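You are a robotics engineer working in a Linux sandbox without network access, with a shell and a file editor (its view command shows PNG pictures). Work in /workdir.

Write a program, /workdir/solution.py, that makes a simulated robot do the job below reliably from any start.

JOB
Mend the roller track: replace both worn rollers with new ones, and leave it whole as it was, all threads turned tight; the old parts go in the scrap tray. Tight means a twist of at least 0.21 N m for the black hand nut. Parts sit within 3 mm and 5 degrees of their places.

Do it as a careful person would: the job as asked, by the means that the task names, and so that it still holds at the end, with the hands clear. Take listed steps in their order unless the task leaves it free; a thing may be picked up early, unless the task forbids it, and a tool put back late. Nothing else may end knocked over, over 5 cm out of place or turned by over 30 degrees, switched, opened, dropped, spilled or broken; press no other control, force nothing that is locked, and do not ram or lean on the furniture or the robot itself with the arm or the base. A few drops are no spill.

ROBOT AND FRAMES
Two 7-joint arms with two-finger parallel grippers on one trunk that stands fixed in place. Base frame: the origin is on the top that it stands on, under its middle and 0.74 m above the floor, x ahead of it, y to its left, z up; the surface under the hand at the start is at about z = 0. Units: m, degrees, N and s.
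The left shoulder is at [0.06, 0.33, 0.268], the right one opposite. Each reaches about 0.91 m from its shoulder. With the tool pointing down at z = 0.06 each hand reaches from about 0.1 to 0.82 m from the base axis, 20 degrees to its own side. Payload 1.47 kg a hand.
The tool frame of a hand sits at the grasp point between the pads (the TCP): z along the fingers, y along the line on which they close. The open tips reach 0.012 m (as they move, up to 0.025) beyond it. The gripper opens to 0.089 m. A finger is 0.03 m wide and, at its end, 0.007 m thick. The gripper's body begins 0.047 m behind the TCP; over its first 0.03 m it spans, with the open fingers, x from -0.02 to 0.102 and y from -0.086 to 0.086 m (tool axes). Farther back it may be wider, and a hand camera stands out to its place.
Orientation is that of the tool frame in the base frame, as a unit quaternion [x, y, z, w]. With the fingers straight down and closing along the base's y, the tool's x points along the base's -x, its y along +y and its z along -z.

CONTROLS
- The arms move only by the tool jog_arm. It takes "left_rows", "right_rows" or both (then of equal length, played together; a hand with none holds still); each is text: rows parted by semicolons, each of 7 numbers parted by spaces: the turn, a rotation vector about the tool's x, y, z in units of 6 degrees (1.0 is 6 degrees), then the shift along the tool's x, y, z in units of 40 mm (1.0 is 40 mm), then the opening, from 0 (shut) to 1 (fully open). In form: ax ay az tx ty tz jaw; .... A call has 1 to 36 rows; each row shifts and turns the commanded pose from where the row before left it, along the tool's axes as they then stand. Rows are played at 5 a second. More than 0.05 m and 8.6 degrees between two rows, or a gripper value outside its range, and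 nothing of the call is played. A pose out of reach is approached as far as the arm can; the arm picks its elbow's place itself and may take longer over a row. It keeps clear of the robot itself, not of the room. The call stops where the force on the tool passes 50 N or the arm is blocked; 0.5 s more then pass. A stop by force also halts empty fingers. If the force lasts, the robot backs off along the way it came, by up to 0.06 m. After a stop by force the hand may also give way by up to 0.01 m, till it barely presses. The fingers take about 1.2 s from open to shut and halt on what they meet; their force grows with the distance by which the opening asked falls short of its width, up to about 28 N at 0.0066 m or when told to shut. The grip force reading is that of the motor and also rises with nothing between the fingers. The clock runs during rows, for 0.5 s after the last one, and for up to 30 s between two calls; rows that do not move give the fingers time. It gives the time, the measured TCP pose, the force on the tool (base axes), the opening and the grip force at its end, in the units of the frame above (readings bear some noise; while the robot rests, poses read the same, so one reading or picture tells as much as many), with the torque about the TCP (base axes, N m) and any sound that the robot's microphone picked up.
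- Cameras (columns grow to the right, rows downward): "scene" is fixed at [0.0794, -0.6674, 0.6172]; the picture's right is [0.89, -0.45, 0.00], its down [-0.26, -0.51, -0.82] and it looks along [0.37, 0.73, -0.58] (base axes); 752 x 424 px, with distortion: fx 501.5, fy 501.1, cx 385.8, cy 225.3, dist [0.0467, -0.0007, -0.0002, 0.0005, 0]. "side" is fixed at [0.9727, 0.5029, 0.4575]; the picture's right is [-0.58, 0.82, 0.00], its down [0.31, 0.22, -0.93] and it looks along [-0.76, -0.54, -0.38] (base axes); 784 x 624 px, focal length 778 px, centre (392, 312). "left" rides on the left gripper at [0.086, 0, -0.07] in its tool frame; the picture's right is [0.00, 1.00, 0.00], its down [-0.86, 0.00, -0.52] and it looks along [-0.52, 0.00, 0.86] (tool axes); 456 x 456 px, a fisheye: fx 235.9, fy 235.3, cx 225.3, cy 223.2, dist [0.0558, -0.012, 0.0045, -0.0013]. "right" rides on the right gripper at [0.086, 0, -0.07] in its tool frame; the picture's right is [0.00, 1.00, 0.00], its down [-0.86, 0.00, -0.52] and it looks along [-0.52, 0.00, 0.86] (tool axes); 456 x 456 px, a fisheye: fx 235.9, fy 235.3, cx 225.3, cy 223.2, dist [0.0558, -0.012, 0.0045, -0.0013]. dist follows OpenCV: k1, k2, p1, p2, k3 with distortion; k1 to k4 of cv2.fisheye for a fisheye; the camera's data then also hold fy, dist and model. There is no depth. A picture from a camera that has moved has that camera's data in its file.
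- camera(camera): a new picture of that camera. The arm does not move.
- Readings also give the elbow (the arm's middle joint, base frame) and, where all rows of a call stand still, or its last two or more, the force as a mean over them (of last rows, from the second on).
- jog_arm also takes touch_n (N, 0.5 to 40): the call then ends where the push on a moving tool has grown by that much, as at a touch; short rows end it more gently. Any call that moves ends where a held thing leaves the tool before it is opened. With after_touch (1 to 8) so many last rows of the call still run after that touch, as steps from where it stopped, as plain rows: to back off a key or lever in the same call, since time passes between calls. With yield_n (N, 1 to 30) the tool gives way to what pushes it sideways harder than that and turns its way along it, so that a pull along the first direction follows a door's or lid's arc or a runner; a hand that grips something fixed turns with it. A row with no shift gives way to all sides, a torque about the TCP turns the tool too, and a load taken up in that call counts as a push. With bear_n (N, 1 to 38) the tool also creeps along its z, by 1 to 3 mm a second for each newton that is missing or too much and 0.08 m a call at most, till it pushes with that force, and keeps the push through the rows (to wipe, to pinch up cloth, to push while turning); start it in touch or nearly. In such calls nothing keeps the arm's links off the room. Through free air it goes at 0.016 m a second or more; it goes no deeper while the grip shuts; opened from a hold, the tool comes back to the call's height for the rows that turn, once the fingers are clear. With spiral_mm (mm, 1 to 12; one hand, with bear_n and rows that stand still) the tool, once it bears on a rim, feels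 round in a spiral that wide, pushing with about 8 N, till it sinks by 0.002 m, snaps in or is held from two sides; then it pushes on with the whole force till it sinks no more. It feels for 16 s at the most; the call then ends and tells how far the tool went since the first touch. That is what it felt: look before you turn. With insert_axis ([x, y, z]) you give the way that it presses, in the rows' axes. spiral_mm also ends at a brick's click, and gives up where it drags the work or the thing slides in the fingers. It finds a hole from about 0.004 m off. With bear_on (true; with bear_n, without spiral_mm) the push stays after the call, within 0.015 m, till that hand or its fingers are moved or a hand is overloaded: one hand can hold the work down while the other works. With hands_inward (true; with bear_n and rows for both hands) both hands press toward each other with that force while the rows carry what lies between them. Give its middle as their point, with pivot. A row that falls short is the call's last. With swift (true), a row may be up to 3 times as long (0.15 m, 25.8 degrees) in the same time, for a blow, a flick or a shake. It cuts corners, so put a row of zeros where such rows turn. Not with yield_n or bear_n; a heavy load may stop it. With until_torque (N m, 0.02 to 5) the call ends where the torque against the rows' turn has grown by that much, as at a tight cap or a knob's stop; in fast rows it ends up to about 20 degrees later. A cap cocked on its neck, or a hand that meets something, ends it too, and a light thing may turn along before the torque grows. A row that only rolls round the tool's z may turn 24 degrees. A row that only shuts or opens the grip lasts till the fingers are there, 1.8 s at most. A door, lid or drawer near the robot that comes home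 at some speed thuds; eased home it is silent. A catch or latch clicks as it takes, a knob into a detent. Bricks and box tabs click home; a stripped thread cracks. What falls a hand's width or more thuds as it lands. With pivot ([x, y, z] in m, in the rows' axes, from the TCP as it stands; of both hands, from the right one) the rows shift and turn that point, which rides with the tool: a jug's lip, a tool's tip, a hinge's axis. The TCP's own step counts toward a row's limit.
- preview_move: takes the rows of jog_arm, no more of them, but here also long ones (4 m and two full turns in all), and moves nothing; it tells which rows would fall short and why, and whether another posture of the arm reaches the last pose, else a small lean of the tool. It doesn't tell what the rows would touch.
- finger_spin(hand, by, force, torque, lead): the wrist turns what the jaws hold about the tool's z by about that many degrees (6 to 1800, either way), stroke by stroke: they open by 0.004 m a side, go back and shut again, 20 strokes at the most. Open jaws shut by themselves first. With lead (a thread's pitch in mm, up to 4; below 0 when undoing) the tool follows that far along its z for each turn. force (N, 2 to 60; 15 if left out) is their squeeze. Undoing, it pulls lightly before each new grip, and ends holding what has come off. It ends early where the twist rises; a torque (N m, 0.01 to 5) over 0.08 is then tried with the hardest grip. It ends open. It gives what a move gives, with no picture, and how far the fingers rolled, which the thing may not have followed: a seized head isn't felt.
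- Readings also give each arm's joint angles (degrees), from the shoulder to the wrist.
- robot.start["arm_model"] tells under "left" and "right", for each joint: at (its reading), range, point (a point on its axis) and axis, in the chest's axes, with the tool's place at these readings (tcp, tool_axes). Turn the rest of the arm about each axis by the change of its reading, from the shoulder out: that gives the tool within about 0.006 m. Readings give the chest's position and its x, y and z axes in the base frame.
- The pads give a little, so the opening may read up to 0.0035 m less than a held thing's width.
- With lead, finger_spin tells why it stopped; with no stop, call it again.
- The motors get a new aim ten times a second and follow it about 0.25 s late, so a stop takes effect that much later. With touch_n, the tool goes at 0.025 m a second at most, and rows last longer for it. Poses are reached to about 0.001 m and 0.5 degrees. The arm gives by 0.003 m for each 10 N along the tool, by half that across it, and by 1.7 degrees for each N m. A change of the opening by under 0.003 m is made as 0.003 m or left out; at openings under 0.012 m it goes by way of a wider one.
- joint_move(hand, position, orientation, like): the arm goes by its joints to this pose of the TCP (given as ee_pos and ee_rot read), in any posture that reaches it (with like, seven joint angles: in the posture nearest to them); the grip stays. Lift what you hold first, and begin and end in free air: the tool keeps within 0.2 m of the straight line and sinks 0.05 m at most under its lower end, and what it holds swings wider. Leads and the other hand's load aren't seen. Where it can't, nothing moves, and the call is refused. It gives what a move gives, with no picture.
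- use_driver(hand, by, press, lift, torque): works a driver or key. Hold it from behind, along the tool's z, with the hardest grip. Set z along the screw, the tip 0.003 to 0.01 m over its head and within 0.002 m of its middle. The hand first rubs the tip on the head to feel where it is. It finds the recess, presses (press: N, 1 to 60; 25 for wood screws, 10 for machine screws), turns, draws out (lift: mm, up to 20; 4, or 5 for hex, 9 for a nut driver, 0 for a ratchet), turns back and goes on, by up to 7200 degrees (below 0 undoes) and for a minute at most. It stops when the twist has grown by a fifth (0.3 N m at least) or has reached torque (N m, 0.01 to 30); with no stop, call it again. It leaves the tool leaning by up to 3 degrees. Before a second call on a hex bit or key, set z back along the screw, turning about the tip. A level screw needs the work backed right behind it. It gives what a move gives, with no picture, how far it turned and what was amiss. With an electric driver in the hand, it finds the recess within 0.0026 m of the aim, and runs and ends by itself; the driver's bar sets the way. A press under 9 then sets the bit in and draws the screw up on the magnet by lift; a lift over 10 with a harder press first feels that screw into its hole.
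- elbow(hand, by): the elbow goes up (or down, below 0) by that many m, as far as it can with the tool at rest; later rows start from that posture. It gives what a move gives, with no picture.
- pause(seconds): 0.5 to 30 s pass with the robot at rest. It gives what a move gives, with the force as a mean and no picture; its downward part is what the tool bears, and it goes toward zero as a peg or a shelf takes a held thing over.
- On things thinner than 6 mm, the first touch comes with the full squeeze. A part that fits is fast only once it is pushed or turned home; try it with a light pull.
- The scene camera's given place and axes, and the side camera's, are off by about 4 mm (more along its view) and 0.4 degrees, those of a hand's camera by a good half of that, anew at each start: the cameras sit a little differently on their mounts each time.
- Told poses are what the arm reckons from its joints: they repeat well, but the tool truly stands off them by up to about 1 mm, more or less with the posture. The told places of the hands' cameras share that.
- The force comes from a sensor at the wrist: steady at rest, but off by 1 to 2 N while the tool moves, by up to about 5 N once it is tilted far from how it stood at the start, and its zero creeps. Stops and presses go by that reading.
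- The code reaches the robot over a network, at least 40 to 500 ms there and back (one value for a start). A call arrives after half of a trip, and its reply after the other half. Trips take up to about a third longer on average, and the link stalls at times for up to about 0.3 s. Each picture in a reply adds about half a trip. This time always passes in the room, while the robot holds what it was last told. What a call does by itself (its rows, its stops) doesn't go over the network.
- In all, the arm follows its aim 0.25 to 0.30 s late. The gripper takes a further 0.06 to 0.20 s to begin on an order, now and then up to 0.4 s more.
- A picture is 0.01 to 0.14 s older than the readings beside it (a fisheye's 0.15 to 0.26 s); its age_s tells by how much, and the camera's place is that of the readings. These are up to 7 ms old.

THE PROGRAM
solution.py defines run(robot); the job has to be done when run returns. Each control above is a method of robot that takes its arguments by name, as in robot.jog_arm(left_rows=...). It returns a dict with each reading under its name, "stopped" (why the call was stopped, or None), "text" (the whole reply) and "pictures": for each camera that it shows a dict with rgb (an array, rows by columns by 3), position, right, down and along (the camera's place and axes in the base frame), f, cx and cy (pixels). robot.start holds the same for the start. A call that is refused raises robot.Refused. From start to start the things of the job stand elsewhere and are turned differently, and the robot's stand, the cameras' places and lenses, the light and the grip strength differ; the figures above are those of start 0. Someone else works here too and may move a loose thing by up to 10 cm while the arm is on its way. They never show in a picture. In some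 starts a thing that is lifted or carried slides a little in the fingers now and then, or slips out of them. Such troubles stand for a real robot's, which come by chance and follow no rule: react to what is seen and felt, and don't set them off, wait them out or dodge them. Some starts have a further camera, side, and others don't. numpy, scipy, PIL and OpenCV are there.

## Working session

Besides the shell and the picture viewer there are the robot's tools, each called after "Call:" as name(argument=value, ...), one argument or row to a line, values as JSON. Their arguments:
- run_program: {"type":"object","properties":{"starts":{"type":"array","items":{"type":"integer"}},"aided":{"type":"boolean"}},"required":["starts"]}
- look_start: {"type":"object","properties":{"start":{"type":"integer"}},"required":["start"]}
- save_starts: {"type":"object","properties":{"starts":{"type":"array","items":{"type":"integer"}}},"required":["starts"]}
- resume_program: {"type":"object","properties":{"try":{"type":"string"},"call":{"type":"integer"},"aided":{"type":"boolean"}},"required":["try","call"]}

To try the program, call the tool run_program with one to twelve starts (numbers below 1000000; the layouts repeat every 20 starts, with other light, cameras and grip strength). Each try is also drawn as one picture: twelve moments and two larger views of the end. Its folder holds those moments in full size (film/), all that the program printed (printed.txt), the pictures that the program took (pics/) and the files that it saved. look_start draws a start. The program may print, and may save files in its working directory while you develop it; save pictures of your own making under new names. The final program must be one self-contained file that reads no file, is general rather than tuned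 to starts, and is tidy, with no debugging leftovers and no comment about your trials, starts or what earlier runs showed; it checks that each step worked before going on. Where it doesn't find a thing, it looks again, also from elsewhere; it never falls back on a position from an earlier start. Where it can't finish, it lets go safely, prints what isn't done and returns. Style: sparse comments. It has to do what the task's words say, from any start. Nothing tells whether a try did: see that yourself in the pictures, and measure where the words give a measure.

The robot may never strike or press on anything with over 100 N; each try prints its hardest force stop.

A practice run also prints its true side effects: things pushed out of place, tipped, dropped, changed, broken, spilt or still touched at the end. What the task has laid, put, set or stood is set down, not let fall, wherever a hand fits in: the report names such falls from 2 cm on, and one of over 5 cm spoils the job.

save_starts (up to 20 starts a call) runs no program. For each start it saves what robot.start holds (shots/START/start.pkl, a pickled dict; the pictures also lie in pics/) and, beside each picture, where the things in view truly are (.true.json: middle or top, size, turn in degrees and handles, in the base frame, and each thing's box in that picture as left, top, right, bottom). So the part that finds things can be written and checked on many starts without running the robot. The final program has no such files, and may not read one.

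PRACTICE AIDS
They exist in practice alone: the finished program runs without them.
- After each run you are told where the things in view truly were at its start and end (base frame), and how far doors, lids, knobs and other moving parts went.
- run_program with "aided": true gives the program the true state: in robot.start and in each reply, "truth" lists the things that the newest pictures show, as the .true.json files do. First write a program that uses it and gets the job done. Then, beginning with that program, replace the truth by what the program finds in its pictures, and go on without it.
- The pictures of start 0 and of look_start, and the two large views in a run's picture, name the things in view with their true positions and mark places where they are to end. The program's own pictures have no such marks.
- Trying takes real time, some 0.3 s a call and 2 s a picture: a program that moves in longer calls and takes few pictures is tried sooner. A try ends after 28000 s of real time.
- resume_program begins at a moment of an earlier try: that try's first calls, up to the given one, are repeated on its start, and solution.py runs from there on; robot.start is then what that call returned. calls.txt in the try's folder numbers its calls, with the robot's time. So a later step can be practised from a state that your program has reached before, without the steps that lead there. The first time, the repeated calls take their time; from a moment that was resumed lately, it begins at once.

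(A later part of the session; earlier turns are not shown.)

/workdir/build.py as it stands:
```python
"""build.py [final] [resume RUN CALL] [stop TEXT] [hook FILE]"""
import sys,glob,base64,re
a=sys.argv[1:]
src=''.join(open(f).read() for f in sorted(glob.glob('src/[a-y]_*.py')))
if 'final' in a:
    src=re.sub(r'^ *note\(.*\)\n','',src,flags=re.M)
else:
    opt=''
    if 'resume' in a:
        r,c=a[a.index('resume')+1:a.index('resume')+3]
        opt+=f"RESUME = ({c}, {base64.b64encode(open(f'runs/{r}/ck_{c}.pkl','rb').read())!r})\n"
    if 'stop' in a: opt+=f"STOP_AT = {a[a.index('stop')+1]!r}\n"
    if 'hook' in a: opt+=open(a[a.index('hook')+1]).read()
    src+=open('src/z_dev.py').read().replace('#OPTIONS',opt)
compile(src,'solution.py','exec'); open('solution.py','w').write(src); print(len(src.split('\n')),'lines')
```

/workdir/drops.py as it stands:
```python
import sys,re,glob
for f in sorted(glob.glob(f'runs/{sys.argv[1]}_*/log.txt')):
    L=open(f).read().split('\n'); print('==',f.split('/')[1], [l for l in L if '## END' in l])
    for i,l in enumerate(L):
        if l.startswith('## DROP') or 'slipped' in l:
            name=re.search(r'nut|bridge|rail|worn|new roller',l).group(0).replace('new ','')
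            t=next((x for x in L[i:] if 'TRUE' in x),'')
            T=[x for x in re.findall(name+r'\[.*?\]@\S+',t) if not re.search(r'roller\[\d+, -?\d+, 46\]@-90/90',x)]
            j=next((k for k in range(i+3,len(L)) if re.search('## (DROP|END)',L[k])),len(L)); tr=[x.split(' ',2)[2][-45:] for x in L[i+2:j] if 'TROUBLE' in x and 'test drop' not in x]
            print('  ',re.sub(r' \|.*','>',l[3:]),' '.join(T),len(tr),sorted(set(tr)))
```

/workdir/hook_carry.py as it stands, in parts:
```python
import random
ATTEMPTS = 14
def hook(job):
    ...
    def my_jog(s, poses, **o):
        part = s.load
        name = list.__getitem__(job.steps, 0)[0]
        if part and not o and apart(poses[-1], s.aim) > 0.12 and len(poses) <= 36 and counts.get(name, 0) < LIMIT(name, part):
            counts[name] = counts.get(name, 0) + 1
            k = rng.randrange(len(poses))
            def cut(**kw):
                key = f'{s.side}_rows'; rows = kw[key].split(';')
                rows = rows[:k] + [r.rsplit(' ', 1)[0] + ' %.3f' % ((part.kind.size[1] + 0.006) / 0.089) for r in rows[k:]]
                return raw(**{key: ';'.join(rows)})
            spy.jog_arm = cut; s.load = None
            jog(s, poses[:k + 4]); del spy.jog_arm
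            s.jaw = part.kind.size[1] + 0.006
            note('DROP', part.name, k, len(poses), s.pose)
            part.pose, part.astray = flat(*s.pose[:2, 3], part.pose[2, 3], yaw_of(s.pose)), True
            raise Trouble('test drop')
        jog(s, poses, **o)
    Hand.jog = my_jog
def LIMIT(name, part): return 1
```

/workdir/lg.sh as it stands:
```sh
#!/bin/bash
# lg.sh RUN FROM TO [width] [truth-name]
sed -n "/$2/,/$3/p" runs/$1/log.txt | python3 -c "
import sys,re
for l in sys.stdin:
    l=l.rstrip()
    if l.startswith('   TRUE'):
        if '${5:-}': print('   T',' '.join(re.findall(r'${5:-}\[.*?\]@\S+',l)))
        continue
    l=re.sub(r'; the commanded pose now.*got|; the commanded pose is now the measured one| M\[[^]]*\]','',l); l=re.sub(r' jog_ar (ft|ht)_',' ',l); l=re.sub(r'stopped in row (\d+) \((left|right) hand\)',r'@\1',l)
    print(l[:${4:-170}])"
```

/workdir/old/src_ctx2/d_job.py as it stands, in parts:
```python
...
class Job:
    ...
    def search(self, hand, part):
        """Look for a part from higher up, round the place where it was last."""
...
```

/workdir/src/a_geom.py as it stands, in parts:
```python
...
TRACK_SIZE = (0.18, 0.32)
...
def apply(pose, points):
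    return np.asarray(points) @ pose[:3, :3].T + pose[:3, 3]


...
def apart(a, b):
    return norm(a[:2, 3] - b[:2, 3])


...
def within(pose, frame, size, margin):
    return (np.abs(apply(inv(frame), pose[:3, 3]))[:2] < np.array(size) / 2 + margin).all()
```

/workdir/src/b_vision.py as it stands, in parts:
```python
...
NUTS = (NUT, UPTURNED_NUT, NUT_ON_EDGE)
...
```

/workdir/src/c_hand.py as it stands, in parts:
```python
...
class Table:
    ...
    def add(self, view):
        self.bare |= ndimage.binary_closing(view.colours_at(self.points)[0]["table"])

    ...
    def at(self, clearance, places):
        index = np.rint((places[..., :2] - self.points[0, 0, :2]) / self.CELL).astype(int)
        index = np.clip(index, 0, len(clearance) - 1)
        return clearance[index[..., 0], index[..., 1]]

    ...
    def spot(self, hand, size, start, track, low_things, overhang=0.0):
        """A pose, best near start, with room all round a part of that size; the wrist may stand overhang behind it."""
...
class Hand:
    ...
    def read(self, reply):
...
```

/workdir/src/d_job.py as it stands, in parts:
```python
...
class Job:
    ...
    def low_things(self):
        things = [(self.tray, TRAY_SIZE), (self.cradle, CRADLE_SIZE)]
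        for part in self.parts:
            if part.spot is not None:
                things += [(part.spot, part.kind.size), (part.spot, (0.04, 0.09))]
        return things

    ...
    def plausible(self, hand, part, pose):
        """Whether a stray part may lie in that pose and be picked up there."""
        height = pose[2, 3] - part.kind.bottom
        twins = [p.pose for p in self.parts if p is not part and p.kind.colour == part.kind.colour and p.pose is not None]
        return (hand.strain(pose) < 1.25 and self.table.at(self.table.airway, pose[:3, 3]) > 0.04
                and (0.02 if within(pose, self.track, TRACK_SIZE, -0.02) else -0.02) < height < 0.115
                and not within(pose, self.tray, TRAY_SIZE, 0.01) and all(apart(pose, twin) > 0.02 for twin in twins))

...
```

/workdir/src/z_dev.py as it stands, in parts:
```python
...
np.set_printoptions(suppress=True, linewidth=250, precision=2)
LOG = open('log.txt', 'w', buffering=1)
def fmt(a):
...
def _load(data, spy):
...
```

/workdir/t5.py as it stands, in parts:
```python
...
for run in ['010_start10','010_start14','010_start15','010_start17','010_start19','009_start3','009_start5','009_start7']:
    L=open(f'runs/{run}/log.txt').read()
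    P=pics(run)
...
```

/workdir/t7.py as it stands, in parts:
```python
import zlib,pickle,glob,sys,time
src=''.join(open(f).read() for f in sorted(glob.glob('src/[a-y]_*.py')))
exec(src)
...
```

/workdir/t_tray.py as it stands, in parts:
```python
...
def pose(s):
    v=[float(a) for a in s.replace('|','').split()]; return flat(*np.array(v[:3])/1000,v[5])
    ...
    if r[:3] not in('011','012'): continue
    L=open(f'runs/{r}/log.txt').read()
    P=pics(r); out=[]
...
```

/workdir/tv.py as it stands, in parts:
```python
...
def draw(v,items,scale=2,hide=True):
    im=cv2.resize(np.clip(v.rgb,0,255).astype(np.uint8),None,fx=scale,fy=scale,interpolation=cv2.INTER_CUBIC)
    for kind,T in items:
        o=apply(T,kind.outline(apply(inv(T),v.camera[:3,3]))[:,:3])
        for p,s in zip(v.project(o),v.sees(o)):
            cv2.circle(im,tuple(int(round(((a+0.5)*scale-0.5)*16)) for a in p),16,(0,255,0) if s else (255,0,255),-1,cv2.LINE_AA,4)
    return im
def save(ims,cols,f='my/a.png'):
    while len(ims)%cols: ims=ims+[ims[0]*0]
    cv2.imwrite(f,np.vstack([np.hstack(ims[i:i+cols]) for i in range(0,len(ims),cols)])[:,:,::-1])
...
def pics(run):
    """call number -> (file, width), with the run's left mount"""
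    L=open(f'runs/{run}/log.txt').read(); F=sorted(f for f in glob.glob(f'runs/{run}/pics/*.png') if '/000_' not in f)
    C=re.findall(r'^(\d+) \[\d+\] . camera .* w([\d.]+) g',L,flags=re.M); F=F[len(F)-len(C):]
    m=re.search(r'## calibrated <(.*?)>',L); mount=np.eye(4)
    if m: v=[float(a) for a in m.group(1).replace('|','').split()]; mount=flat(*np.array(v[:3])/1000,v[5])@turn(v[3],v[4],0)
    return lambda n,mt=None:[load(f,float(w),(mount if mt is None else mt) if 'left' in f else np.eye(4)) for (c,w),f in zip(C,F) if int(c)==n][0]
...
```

```bash
cd /workdir && python3 - <<'E'
import re,glob,collections
for f in sorted(glob.glob('runs/0*/log.txt')):
    r=f.split('/')[1]
    if r[:3]<'008': continue
    L=open(f).read().split('\n'); out=[]
    for i,l in enumerate(L):
        m=re.match(r'## in hand (.*?) <(.*?)> <(.*?)> ([\d.]+)',l)
        if m:
            a=[float(x) for x in m.group(2).replace('|','').split()]; b=[float(x) for x in m.group(3).replace('|','').split()]
            if abs(b[2]-a[2])>2.3 or abs(b[4])>4: out.append('%s dz%.1f p%.0f'%(m.group(1),b[2]-a[2],b[4]))
        if 'left the tool' in l or ('slipped' in l and 'left the tool' not in L[i-1]):
            out.append('OUT[%s | %s]'%(re.sub(r' F\[.*','',re.sub(r' \|.*?>','>',l))[:70],re.search(r'row \d+',l).group(0) if 'row ' in l else ''))
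    if out: print(r,'; '.join(out))
E
ls -d runs/0*_start* | wc -l
```

```text
008_start2 worn roller dz6.9 p2
008_start6 near nut dz-2.9 p1; far nut dz-3.0 p1; worn roller dz-0.8 p9; worn roller dz4.8 p1
009_start3 worn roller dz-6.5 p3; worn roller dz-4.5 p2
009_start5 worn roller dz3.0 p-3
009_start7 worn roller dz-7.3 p9
009_start8 worn roller dz-4.0 p4
010_start17 far nut dz-2.8 p-0
010_start18 OUT[235 [736] l jog_ar ft_rows=5 <410.2 438.8 123.0> | row 4]
010_start9 bridge dz-3.2 p0; OUT[123 [605] l jog_ar ft_rows=7 <388.8 100.8 133.5> | row 7]; OUT[124 [606] l jog_ar ft_rows=2 <388.9 101.5 153.1> | row 1]
011_start1 near rail dz-2.8 p0; far rail dz-4.1 p0; bridge dz-2.4 p0
011_start16 second new roller dz-2.5 p-3; second new roller dz0.1 p-7; near rail dz-2.4 p0
011_start18 OUT[118 [562] l jog_ar ft_rows=7 <488.0 49.3 134.0> | row 7]; bridge dz-3.0 p0
011_start4 far rail dz-2.6 p-0
011_start9 OUT[85 [545] l jog_ar ft_rows=8,touch_n=3.0 <186.3 651.2 41.5> | row 8]
012_start23 bridge dz-4.3 p0; bridge dz-4.4 p0
012_start31 bridge dz-4.9 p1; OUT[198 [775] l jog_ar ft_rows=5 <339.2 0.1 107.4> | row 5]
013_start12 bridge dz-3.5 p0; far rail dz-4.0 p-0
013_start23 OUT[42 [267] l jog_ar ft_rows=21 <168.1 634.3 154.8> | row 21]; near nut dz-3.8 p2
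013_start27 far nut dz-4.7 p2
59
```

```bash
cd /workdir && cat > off.py <<'E'
import glob,os,re
src=''.join(open(f).read() for f in sorted(glob.glob('src/[a-y]_*.py')))+open('src/z_dev.py').read().replace("open('log.txt', 'w', buffering=1)","open('/dev/null','w')")
exec(src)
def ck(run,step):
    n=re.search(r'## STEP '+step+r'.* at call (\d+)',open(f'runs/{run}/log.txt').read()).group(1)
    return _load(pickle.loads(zlib.decompress(open(f'runs/{run}/ck_{n}.pkl','rb').read())),None)
E
python3 - <<'E'
exec(open('/workdir/off.py').read())
seen=set()
for r in sorted(os.listdir('runs'),reverse=True):
    if r[:3]<'011': break
    k=int(r.split('start')[1])%20
    if k in seen: continue
    try: j=ck(r,'take off the near nut')
    except Exception as e: continue
    seen.add(k); out=[]
    for order in (j.rails+[j.bridge]+j.nuts, j.nuts+j.rails+[j.bridge]):
        for p in order: p.spot=None
        try:
            for p in order: p.spot=j.table.spot(j.left,p.kind.size,p.seat,j.track,j.low_things())
            out.append(' '.join('%.2f'%apart(p.spot,p.seat) for p in j.covers)+'  '+' '.join(str(apply(inv(j.track),p.spot[:3,3])[:2].round(2)) for p in j.nuts))
        except Trouble: out.append('none')
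    print(k,' || '.join(out))
E
```

```text
10 0.58 0.45 0.56 0.45 0.53  [-0.18  0.57] [0.09 0.45] || 0.44 0.47 0.66 0.54 0.55  [-0.02  0.44] [0.07 0.47]
8 0.46 0.57 0.58 0.42 0.41  [0.04 0.45] [0.06 0.57] || 0.36 0.41 0.62 0.50 0.54  [-0.05  0.36] [0.18 0.39]
6 0.58 0.34 0.54 0.42 0.48  [0.13 0.55] [0.13 0.33] || 0.38 0.38 0.60 0.50 0.59  [0.05 0.36] [0.14 0.37]
4 0.53 0.56 0.61 0.39 0.51  [0.16 0.48] [-0.03  0.55] || 0.38 0.43 0.63 0.50 0.57  [-0.03  0.37] [0.04 0.43]
2 0.51 0.43 0.43 0.46 0.53  [-0.09  0.51] [-0.15  0.38] || 0.42 0.42 0.50 0.49 0.47  [-0.15  0.41] [0.01 0.42]
12 0.55 0.28 0.58 0.49 0.52  [-0.17  0.53] [ 0.13 -0.28] || 0.48 0.48 0.30 0.54 0.54  [0.01 0.47] [0.1  0.47]
11 0.48 0.39 0.58 0.47 0.54  [0.19 0.41] [0.28 0.32] || 0.46 0.49 0.44 0.58 0.59  [0.15 0.41] [0.07 0.49]
7 0.34 0.51 0.55 0.43 0.51  [-0.09 -0.34] [-0.01  0.5 ] || 0.41 0.46 0.34 0.50 0.56  [-0.07  0.41] [0.03 0.45]
5 0.59 0.42 0.58 0.46 0.53  [-0.07  0.59] [-0.12  0.38] || 0.46 0.46 0.54 0.53 0.56  [0.11 0.43] [0.02 0.46]
3 0.60 0.48 0.55 0.42 0.51  [-0.21  0.59] [0.05 0.48] || 0.42 0.45 0.65 0.53 0.58  [-0.01  0.42] [0.08 0.45]
9 0.54 0.36 0.57 0.40 0.45  [0.08 0.52] [0.14 0.35] || 0.37 0.36 0.59 0.52 0.48  [0.04 0.35] [0.13 0.35]
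18 0.61 0.60 0.52 0.39 0.50  [-0.22  0.58] [0.1 0.6] || 0.39 0.42 0.20 0.51 0.52  [-0.05  0.39] [0.04 0.42]
16 0.55 0.47 0.59 0.49 0.49  [-0.17  0.54] [0.15 0.46] || 0.45 0.43 0.36 0.51 0.59  [0.06 0.43] [0.21 0.4 ]
13 0.45 0.56 0.59 0.48 0.54  [0.16 0.39] [0.13 0.56] || 0.45 0.46 0.33 0.55 0.57  [0.1  0.42] [0.19 0.44]
1 0.52 0.35 0.56 0.40 0.36  [-0.1   0.52] [0.07 0.35] || 0.35 0.37 0.52 0.48 0.55  [-0.04  0.35] [0.17 0.35]
0 0.40 0.38 0.59 0.47 0.51  [0.   0.39] [0.09 0.38] || 0.44 0.42 0.61 0.54 0.39  [0.02 0.44] [0.15 0.41]
```

```bash
cd /workdir && ./lg.sh 016_start30 'DROP far nut' 'TROUBLE.*not found' 150 nut | grep -v 'rows=[0-9]* <' | head -30; python3 - <<'E'
exec(open('/workdir/off.py').read())
j=ck('016_start30','take off the far nut'); print(j.table.at(j.table.airway,np.array([0.555,0.148,0])))
E
python3 - <<'E'
exec(open('tv.py').read())
ims=[]
for r,p,t in (('016_start30',(0.555,0.148,0.009),'DROP far'),('016_start12',(0.377,0.118,0.015),'DROP far'),('016_start24',(0.396,0.232,0.015),'DROP near')):
    L=open(f'runs/{r}/log.txt').read(); L=L[L.index(t):]
    C=re.findall(r'^(\d+) \[\d+\] . camera +<(.*?)\|',L,flags=re.M)[:12]
    c=min(C,key=lambda c:norm(np.array([float(a) for a in c[1].split()])/1000-p))
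    ims.append(draw(pics(r)(int(c[0])),[],1))
save(ims,3)
E
```

```text
## DROP far nut 3 14 <453.7 275.2 165.6 | -0.2 -0.0 89.6>
## TROUBLE take off the far nut test drop
## STEP take off the far nut at call 79 cpu 17.500
80 [510] l elbow by=0.3 <453.9 274.8 165.9 | -0.2 -0.1 89.7> F[-0.3, -0.3, 0.2] w0.038 g0 q[ -9 138  99]
83 [513] l camera  <453.5 274.7 220.1 | 0.1 -0.1 89.8> F[-0.5, -0.1, 0.4] w0.0885 g0 q[-13 132 100]
   T nut[199, 621, 15]@-120/90 nut[555, 148, 9]@-164/180
87 [524] l camera  <359.5 308.9 340.6 | -0.1 0.3 -3.9> F[-0.4, 0.0, 0.2] w0.0885 g0 q[-38 129  14]
   T nut[199, 621, 15]@-120/90 nut[555, 148, 9]@-164/180
## candidate [0.013 0.032] 0.447 <247.3 553.1 90.0 | 0.0 0.0 50.0> <240.6 569.7 78.5 | -0.3 -8.1 144.9> 0.810
90 [539] l rows=4,touch_n=4.0 <241.0 569.4 138.3 | 0.0 0.0 144.7> F[-0.3, 0.2, 0.5] w0.0495 g0 q[-31 157 107]
92 [540] l camera  <241.2 569.5 138.5 | -0.1 0.1 144.7> F[-0.3, 0.1, 0.7] w0.0495 g0 q[-31 157 107]
   T nut[199, 621, 15]@-120/90 nut[555, 148, 9]@-164/180
## locate far nut [0.013 0.032] <240.6 569.7 78.5 | -0.3 -8.1 144.9> <232.3 580.0 65.3 | -0.1 -4.2 146.9> 0.476
96 [549] l camera  <314.7 171.0 339.9 | -0.0 0.1 -32.0> F[-0.5, 0.0, 0.4] w0.0885 g0 q[-35 130   6]
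   T nut[199, 621, 15]@-120/90 nut[555, 148, 9]@-164/180
99 [559] l camera  <334.0 452.0 340.2 | 0.1 -0.1 23.9> F[-0.5, -0.3, 0.3] w0.0885 g0 q[-42 129  21]
   T nut[199, 621, 15]@-120/90 nut[555, 148, 9]@-164/180
## candidate [0.032 0.032] 0.717 <526.1 224.0 90.0 | 0.0 0.0 -12.8> <529.5 205.4 75.0 | 1.5 -0.4 -12.8> 0.786
102 [570] l rows=4,touch_n=4.0 <529.8 205.7 139.5 | 0.1 -0.2 -12.9> F[-0.2, -0.6, 0.6] w0.0495 g0 q[ 10 121  -1]
104 [571] l camera  <530.0 205.7 139.7 | 0.1 -0.2 -12.7> F[-0.5, -0.7, 0.7] w0.0495 g0 q[ 10 121  -1]
   T nut[199, 621, 15]@-120/90 nut[555, 148, 9]@-164/180
## locate far nut [0.032 0.032] <529.5 205.4 75.0 | 1.5 -0.4 -12.8> <534.2 193.3 59.6 | 0.9 -0.6 -12.8> 0.452
108 [578] l camera  <210.2 69.6 339.9 | -0.1 0.2 -60.0> F[-0.7, -0.2, 0.4] w0.0885 g0 q[-34 129   0]
   T nut[199, 621, 15]@-120/90 nut[555, 148, 9]@-164/180
111 [589] l camera  <244.0 566.7 338.8 | 0.1 0.1 52.1> F[-0.2, -0.2, 0.3] w0.0885 g0 q[-50 128  32]
   T nut[199, 621, 15]@-120/90 nut[555, 148, 9]@-164/180
## candidate [0.032 0.032] 0.598 <498.7 260.4 90.0 | 0.0 0.0 -9.0> <502.7 244.3 85.3 | 2.1 0.3 -9.0> 0.738
114 [600] l rows=2,touch_n=4.0 <502.9 244.1 149.6 | -0.2 -0.0 -8.9> F[-0.2, 0.0, 0.4] w0.0495 g0 q[  3 128   0]
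116 [601] l camera  <502.8 244.1 149.6 | -0.2 -0.0 -8.9> F[-0.1, -0.2, 0.3] w0.0495 g0 q[  3 128   0]
   T nut[199, 621, 15]@-120/90 nut[555, 148, 9]@-164/180
0.015
```

View /workdir/my/a.png

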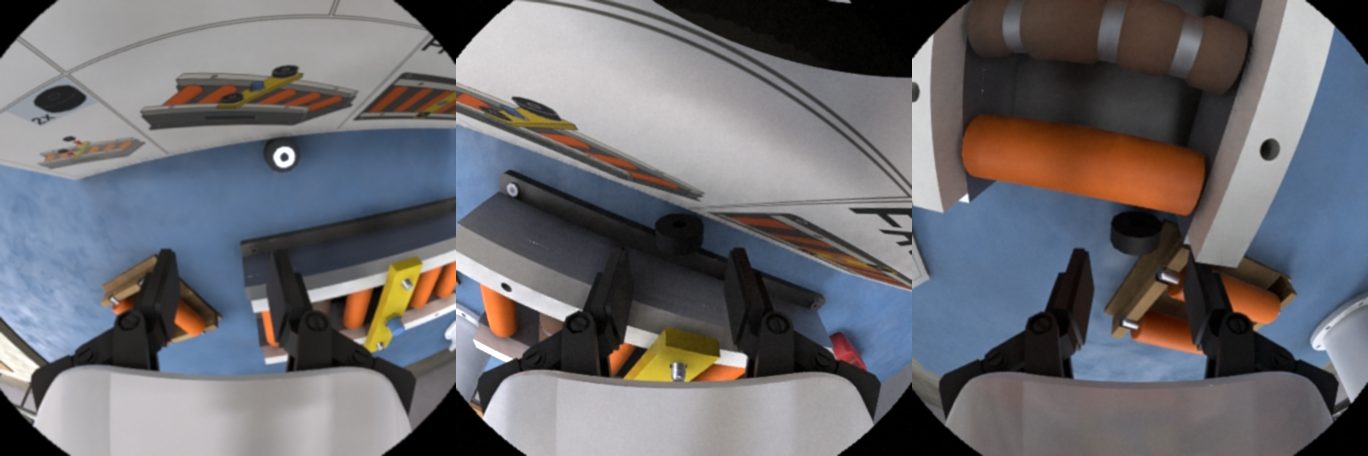

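```bash
cd /workdir && python3 - <<'E'
def sub(f,a,b):
    s=open(f).read(); assert s.count(a)==1,(f,a,s.count(a)); open(f,'w').write(s.replace(a,b))
sub('src/d_job.py','''        height = pose[2, 3] - part.kind.bottom
''','''        lowest = 0.02 if within(pose, self.track, TRACK_SIZE, -0.02) else -0.02
        highest = 0.115 if within(pose, self.track, TRACK_SIZE, 0.02) else 0.045
''')
sub('src/d_job.py','(0.02 if within(pose, self.track, TRACK_SIZE, -0.02) else -0.02) < height < 0.115','lowest < pose[2, 3] - part.kind.bottom < highest')
sub('hook_carry.py','k = rng.randrange(len(poses))','k = len(poses) - 2 if part.kind in NUTS else rng.randrange(len(poses))')
sub('hook_carry.py','return 1',"return int('take off' in name) if part.kind in NUTS else 0")
sub('hook_carry.py','ATTEMPTS = 14','ATTEMPTS = 5')
E
python3 build.py hook hook_carry.py
```

```text
1239 lines
```

Call:
run_program(
  starts=[12,22,24,26,28],
  aided=true,
)

```text
start 12: the program ran to its end; ended at 1413 s after 406 calls; force stops 0; side effects: none; picture: runs/017_start12/film.png
truly, at the start (base frame, m): orange roller middle [0.28, 0.23, 0.046], turned -90.0 degrees; orange roller middle [0.219, 0.429, 0.025], turned -71.0 degrees; orange roller middle [0.28, 0.126, 0.046], turned -90.0 degrees; orange roller middle [0.239, 0.373, 0.025], turned -71.0 degrees; orange roller middle [0.28, 0.022, 0.046], turned -90.0 degrees; orange roller middle [0.28, -0.03, 0.046], turned -90.0 degrees; white guide rail middle [0.221, 0.1, 0.064], turned -90.0 degrees; white guide rail middle [0.339, 0.1, 0.064], turned -90.0 degrees; yellow sensor bridge middle [0.28, 0.1, 0.089], turned -90.0 degrees; black hand nut middle [0.221, 0.1, 0.094], turned -90.0 degrees; black hand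 nut middle [0.339, 0.1, 0.094], turned -90.0 degrees; worn roller middle [0.28, 0.178, 0.046], turned -90.0 degrees; worn roller middle [0.28, 0.074, 0.046], turned -90.0 degrees; scrap top [0.21, -0.178, 0.004], turned -110.0 degrees; leaflet middle [0.487, 0.175, 0.133], turned -88.0 degrees; scrap tray middle [0.21, -0.178, 0.018], turned -110.0 degrees
truly, at the end (base frame, m): orange roller middle [0.28, 0.23, 0.046], turned -90.0 degrees; orange roller middle [0.28, 0.178, 0.046], turned -90.0 degrees; orange roller middle [0.28, 0.126, 0.046], turned -90.0 degrees; orange roller middle [0.279, 0.074, 0.046], turned -90.0 degrees; orange roller middle [0.28, 0.022, 0.046], turned -90.0 degrees; orange roller middle [0.28, -0.03, 0.046], turned -90.0 degrees; white guide rail middle [0.221, 0.099, 0.064], turned -90.0 degrees; white guide rail middle [0.338, 0.101, 0.064], turned -90.0 degrees; yellow sensor bridge middle [0.28, 0.1, 0.089], turned -90.0 degrees; black hand nut middle [0.221, 0.1, 0.094], turned 180.0 degrees; black hand nut middle [0.339, 0.1, 0.094], turned -145.0 degrees; worn roller middle [0.22, -0.151, 0.018], turned -109.0 degrees; worn roller middle [0.2, -0.205, 0.018], turned -109.0 degrees; scrap top [0.21, -0.178, 0.004], turned -110.0 degrees; roller cradle middle [0.229, 0.401, 0.014], turned -71.0 degrees; circlip carton middle [0.6, -0.535, 0.045], turned -98.0 degrees
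While trying to take off the near nut: test drop
While trying to take off the far nut: test drop
The track is mended.

start 22: the program ran to its end; ended at 338 s after 77 calls; force stops 0; side effects: none; picture: runs/017_start22/film.png
truly, at the start (base frame, m): orange roller middle [0.43, 0.33, 0.046], turned -90.0 degrees; orange roller middle [0.344, 0.502, 0.025], turned -76.0 degrees; orange roller middle [0.43, 0.226, 0.046], turned -90.0 degrees; orange roller middle [0.359, 0.444, 0.025], turned -76.0 degrees; orange roller middle [0.43, 0.122, 0.046], turned -90.0 degrees; orange roller middle [0.43, 0.07, 0.046], turned -90.0 degrees; white guide rail middle [0.371, 0.2, 0.064], turned -90.0 degrees; white guide rail middle [0.489, 0.2, 0.064], turned -90.0 degrees; yellow sensor bridge middle [0.43, 0.2, 0.089], turned -90.0 degrees; black hand nut middle [0.371, 0.2, 0.094], turned -90.0 degrees; black hand nut middle [0.489, 0.2, 0.094], turned -90.0 degrees; worn roller middle [0.43, 0.278, 0.046], turned -90.0 degrees; worn roller middle [0.43, 0.174, 0.046], turned -90.0 degrees; scrap top [0.402, -0.097, 0.004], turned -56.0 degrees; roller cradle middle [0.351, 0.473, 0.014], turned -76.0 degrees; scrap tray middle [0.402, -0.097, 0.018], turned -56.0 degrees
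truly, at the end (base frame, m): orange roller middle [0.43, 0.33, 0.046], turned -90.0 degrees; orange roller middle [0.346, 0.503, 0.025], turned -77.0 degrees; orange roller middle [0.43, 0.226, 0.046], turned -90.0 degrees; orange roller middle [0.36, 0.444, 0.025], turned -77.0 degrees; orange roller middle [0.43, 0.122, 0.046], turned -90.0 degrees; orange roller middle [0.43, 0.07, 0.046], turned -90.0 degrees; white guide rail middle [0.371, 0.2, 0.064], turned -90.0 degrees; white guide rail middle [0.489, 0.2, 0.064], turned -90.0 degrees; yellow sensor bridge middle [0.43, 0.2, 0.089], turned -90.0 degrees; black hand nut middle [0.38, 0.575, 0.015], turned 92.0 degrees; black hand nut middle [0.489, 0.2, 0.094], turned -90.0 degrees; worn roller middle [0.43, 0.278, 0.046], turned -90.0 degrees; worn roller middle [0.43, 0.174, 0.046], turned -90.0 degrees; scrap top [0.402, -0.097, 0.004], turned -56.0 degrees; roller cradle middle [0.353, 0.473, 0.014], turned -77.0 degrees; leaflet middle [0.688, 0.258, 0.133], turned -80.0 degrees
While trying to take off the near nut: test drop
While trying to take off the near nut: something is in the way of the fingers at the near nut
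While trying to take off the near nut: something is in the way of the fingers at the near nut
While trying to take off the near nut: something is in the way of the fingers at the near nut
While trying to take off the near nut: something is in the way of the fingers at the near nut
Not done: take off the near nut; take off the far nut; take off the bridge; take off the near rail; take off the far rail; find the worn rollers; scrap the first worn roller; scrap the second worn roller; fit the first new roller; fit the second new roller; fit the far rail; fit the near rail; fit the bridge; tighten the near nut; tighten the far nut; check the finished track

start 24: the program ran to its end; ended at 1359 s after 396 calls; force stops 0; side effects: none; picture: runs/017_start24/film.png
truly, at the start (base frame, m): orange roller middle [0.43, 0.18, 0.046], turned -90.0 degrees; orange roller middle [0.331, 0.323, 0.025], turned -104.0 degrees; orange roller middle [0.43, 0.076, 0.046], turned -90.0 degrees; orange roller middle [0.316, 0.265, 0.025], turned -104.0 degrees; orange roller middle [0.43, -0.028, 0.046], turned -90.0 degrees; orange roller middle [0.43, -0.08, 0.046], turned -90.0 degrees; white guide rail middle [0.371, 0.05, 0.064], turned -90.0 degrees; white guide rail middle [0.489, 0.05, 0.064], turned -90.0 degrees; yellow sensor bridge middle [0.43, 0.05, 0.089], turned -90.0 degrees; black hand nut middle [0.371, 0.05, 0.094], turned -90.0 degrees; black hand nut middle [0.489, 0.05, 0.094], turned -90.0 degrees; worn roller middle [0.43, 0.128, 0.046], turned -90.0 degrees; worn roller middle [0.43, 0.024, 0.046], turned -90.0 degrees; scrap top [0.345, -0.236, 0.004], turned -114.0 degrees; roller cradle middle [0.324, 0.294, 0.014], turned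 -104.0 degrees; scrap tray middle [0.345, -0.236, 0.018], turned -114.0 degrees
truly, at the end (base frame, m): orange roller middle [0.43, 0.18, 0.046], turned -90.0 degrees; orange roller middle [0.43, 0.024, 0.046], turned -90.0 degrees; orange roller middle [0.43, 0.076, 0.046], turned -90.0 degrees; orange roller middle [0.43, 0.128, 0.046], turned -90.0 degrees; orange roller middle [0.43, -0.028, 0.046], turned -90.0 degrees; orange roller middle [0.43, -0.08, 0.046], turned -90.0 degrees; white guide rail middle [0.371, 0.05, 0.064], turned -90.0 degrees; white guide rail middle [0.489, 0.049, 0.064], turned -90.0 degrees; yellow sensor bridge middle [0.431, 0.05, 0.089], turned -90.0 degrees; black hand nut middle [0.371, 0.05, 0.094], turned -22.0 degrees; black hand nut middle [0.489, 0.05, 0.094], turned -103.0 degrees; worn roller middle [0.334, -0.263, 0.018], turned -114.0 degrees; worn roller middle [0.356, -0.21, 0.018], turned -114.0 degrees; scrap top [0.345, -0.236, 0.004], turned -114.0 degrees
While trying to take off the near nut: test drop
While trying to take off the far nut: test drop
The track is mended.

start 26: the program ran to its end; ended at 1411 s after 445 calls; force stops 0; side effects: none; picture: runs/017_start26/film.png
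truly, at the start (base frame, m): orange roller middle [0.33, 0.18, 0.046], turned -90.0 degrees; orange roller middle [0.242, 0.36, 0.025], turned -76.0 degrees; orange roller middle [0.33, 0.076, 0.046], turned -90.0 degrees; orange roller middle [0.257, 0.302, 0.025], turned -76.0 degrees; orange roller middle [0.33, -0.028, 0.046], turned -90.0 degrees; orange roller middle [0.33, -0.08, 0.046], turned -90.0 degrees; white guide rail middle [0.271, 0.05, 0.064], turned -90.0 degrees; white guide rail middle [0.389, 0.05, 0.064], turned -90.0 degrees; yellow sensor bridge middle [0.33, 0.05, 0.089], turned -90.0 degrees; black hand nut middle [0.271, 0.05, 0.094], turned -90.0 degrees; black hand nut middle [0.389, 0.05, 0.094], turned -90.0 degrees; worn roller middle [0.33, 0.128, 0.046], turned -90.0 degrees; worn roller middle [0.33, 0.024, 0.046], turned -90.0 degrees; scrap top [0.267, -0.23, 0.004], turned -96.0 degrees; leaflet middle [0.582, 0.021, 0.133], turned -92.0 degrees; scrap tray middle [0.267, -0.23, 0.018], turned -96.0 degrees
truly, at the end (base frame, m): orange roller middle [0.33, 0.18, 0.046], turned -90.0 degrees; orange roller middle [0.33, 0.024, 0.046], turned -90.0 degrees; orange roller middle [0.33, 0.076, 0.046], turned -90.0 degrees; orange roller middle [0.329, 0.128, 0.046], turned -90.0 degrees; orange roller middle [0.33, -0.028, 0.046], turned -90.0 degrees; orange roller middle [0.33, -0.08, 0.046], turned -90.0 degrees; white guide rail middle [0.271, 0.049, 0.064], turned -90.0 degrees; white guide rail middle [0.389, 0.05, 0.064], turned -90.0 degrees; yellow sensor bridge middle [0.329, 0.05, 0.089], turned -89.0 degrees; black hand nut middle [0.271, 0.05, 0.094], turned -145.0 degrees; black hand nut middle [0.389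, 0.05, 0.094], turned 135.0 degrees; worn roller middle [0.265, -0.258, 0.018], turned -96.0 degrees; worn roller middle [0.272, -0.202, 0.018], turned -96.0 degrees; scrap top [0.267, -0.23, 0.004], turned -96.0 degrees; roller cradle middle [0.25, 0.331, 0.014], turned -76.0 degrees
While trying to take off the near nut: test drop
While trying to take off the far nut: test drop
The track is mended.

start 28: the program ran to its end; ended at 2097 s after 678 calls; force stops 0; side effects: none; picture: runs/017_start28/film.png
truly, at the start (base frame, m): orange roller middle [0.43, 0.18, 0.046], turned -90.0 degrees; orange roller middle [0.515, 0.352, 0.025], turned -116.0 degrees; orange roller middle [0.43, 0.076, 0.046], turned -90.0 degrees; orange roller middle [0.489, 0.298, 0.025], turned -116.0 degrees; orange roller middle [0.43, -0.028, 0.046], turned -90.0 degrees; orange roller middle [0.43, -0.08, 0.046], turned -90.0 degrees; white guide rail middle [0.371, 0.05, 0.064], turned -90.0 degrees; white guide rail middle [0.489, 0.05, 0.064], turned -90.0 degrees; yellow sensor bridge middle [0.43, 0.05, 0.089], turned -90.0 degrees; black hand nut middle [0.371, 0.05, 0.094], turned -90.0 degrees; black hand nut middle [0.489, 0.05, 0.094], turned -90.0 degrees; worn roller middle [0.43, 0.128, 0.046], turned -90.0 degrees; worn roller middle [0.43, 0.024, 0.046], turned -90.0 degrees; scrap top [0.424, -0.263, 0.004], turned -71.0 degrees; roller cradle middle [0.502, 0.325, 0.014], turned -116.0 degrees; scrap tray middle [0.424, -0.263, 0.018], turned -71.0 degrees
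truly, at the end (base frame, m): orange roller middle [0.43, 0.18, 0.046], turned -90.0 degrees; orange roller middle [0.43, 0.024, 0.046], turned -90.0 degrees; orange roller middle [0.43, 0.076, 0.046], turned -90.0 degrees; orange roller middle [0.429, 0.128, 0.046], turned -90.0 degrees; orange roller middle [0.43, -0.028, 0.046], turned -90.0 degrees; orange roller middle [0.43, -0.08, 0.046], turned -90.0 degrees; white guide rail middle [0.37, 0.05, 0.064], turned -90.0 degrees; white guide rail middle [0.489, 0.049, 0.064], turned -90.0 degrees; yellow sensor bridge middle [0.43, 0.051, 0.089], turned -90.0 degrees; black hand nut middle [0.371, 0.05, 0.094], turned 58.0 degrees; black hand nut middle [0.489, 0.05, 0.094], turned -134.0 degrees; worn roller middle [0.416, -0.233, 0.018], turned -71.0 degrees; worn roller middle [0.433, -0.286, 0.018], turned -71.0 degrees; scrap top [0.424, -0.263, 0.004], turned -71.0 degrees
While trying to take off the near nut: test drop
While trying to take off the far nut: test drop
While trying to take off the bridge: the bridge has slipped out of the fingers
While trying to tighten the far nut: the far nut is not found
While trying to tighten the far nut: the far nut has not become tight
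The track is mended.
```

```bash
cd /workdir && python3 drops.py 017; for s in 12 24 26 28; do echo $s; grep -E '## (boss|STEP tighten)|\| [-0-9.]* -5[0-9]\.[0-9] .*touch' runs/017_start$s/log.txt | cut -c1-125; done; ./lg.sh 017_start22 'DROP' 'TROUBLE.*way' 150 nut | grep -v 'rows=[0-9]* <' | head -20
```

```text
== 017_start12 ['## END []']
   DROP near nut 17 19 <107.4 634.4 155.1> nut[111, 582, 9]@-67/0 nut[339, 100, 94]@-90/0 0 []
   DROP far nut 31 33 <401.9 -142.0 313.5> nut[110, 635, 9]@-102/0 nut[392, -128, 9]@-172/0 0 []
== 017_start22 ['## END [take off the near nut]']
   DROP near nut 21 23 <335.1 710.0 153.8> nut[380, 575, 15]@92/90 nut[489, 200, 94]@-90/0 4 [' is in the way of the fingers at the near nut']
== 017_start24 ['## END []']
   DROP near nut 14 16 <589.5 529.9 154.3> nut[450, 487, 9]@29/0 nut[489, 50, 94]@-90/0 0 []
   DROP far nut 16 18 <393.3 604.7 155.7> nut[590, 529, 9]@127/0 nut[347, 670, 9]@-27/0 0 []
== 017_start26 ['## END []']
   DROP near nut 19 21 <454.0 605.3 154.2> nut[447, 591, 9]@-87/0 nut[389, 50, 94]@-90/0 0 []
   DROP far nut 15 17 <469.9 424.4 341.1> nut[456, 605, 9]@-120/0 nut[497, 523, 15]@-59/90 0 []
== 017_start28 ['## END []']
   DROP near nut 13 15 <468.4 500.2 154.6> nut[514, 645, 15]@-122/90 nut[489, 50, 94]@-90/0 0 []
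   DROP far nut 27 29 <484.5 619.5 155.1> nut[468, 498, 15]@90/90 nut[539, 752, 9]@-152/180 3 [' the far nut the far nut has not become tight', 'dge the bridge has slipped out of the fingers', 'tighten the far nut the far nut is not found']
   TROUBLE take off the bridge the bridge has slipped out of the fingers bridge[312, 406, 16]@-117/0 2 [' the far nut the far nut has not become tight', 'tighten the far nut the far nut is not found']
12
## boss 1.000
## boss 1.000
## STEP tighten the near nut at call 343 cpu 34.065
## STEP tighten the far nut at call 373 cpu 34.428
24
## boss 1.000
## boss 1.000
## STEP tighten the near nut at call 327 cpu 28.413
## STEP tighten the far nut at call 359 cpu 28.809
26
## boss 1.000
## boss 0.958
## STEP tighten the near nut at call 344 cpu 34.142
## STEP tighten the far nut at call 375 cpu 34.498
## boss 1.000
28
## boss 0.042
## boss 0.000
## STEP tighten the near nut at call 363 cpu 33.117
## boss 1.000
## STEP tighten the far nut at call 425 cpu 39.778
## STEP tighten the far nut at call 490 cpu 85.464
## boss 0.000
## boss 0.625
## STEP tighten the far nut at call 577 cpu 110.041
## boss 0.000
## boss 0.833
## boss 1.000
## DROP near nut 21 23 <335.1 710.0 153.8 | -0.1 0.2 -0.0>
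## TROUBLE take off the near nut test drop
## STEP take off the near nut at call 43 cpu 10.751
44 [278] l elbow by=0.3 <335.1 710.0 154.1 | -0.1 0.1 -0.0> F[0.1, 0.0, -0.3] w0.0377 g0 q[  5 124 -56]
47 [281] l camera  <334.5 710.0 220.2 | 0.2 -0.3 -0.0> F[0.1, 0.0, -0.3] w0.0884 g0 q[  0 118 -54]
   T nut[380, 575, 15]@92/90 nut[489, 200, 94]@-90/0
## candidate [0.013 0.032] 0.505 <381.1 576.0 10.0 | 0.0 0.0 37.5> <382.2 574.5 15.0 | -0.0 1.1 3.3> 0.810
49 [292] l rows=17,touch_n=4.0 <382.3 574.4 75.3 | 0.1 -0.0 3.3> F[0.1, -0.1, -0.1] w0.0497 g0 q[  3 142 -35]
51 [293] l camera  <382.4 574.5 75.6 | 0.2 -0.1 3.3> F[0.1, -0.1, -0.2] w0.0497 g0 q[  3 142 -35]
   T nut[380, 575, 15]@92/90 nut[489, 200, 94]@-90/0
## locate near nut [0.013 0.032] <382.2 574.5 15.0 | -0.0 1.1 3.3> <382.7 574.7 14.7 | -0.0 1.1 2.5> 0.917
## boss 0.208
55 [305] l rows=7,touch_n=4.0 <382.1 574.9 42.3 | 0.2 -0.1 -177.3> F[-0.8, -0.7, 0.8] w0.0497 g0 q[  8 142 144] @7: TOUCH
## TROUBLE take off the near nut something is in the way of the fingers at the near nut
```

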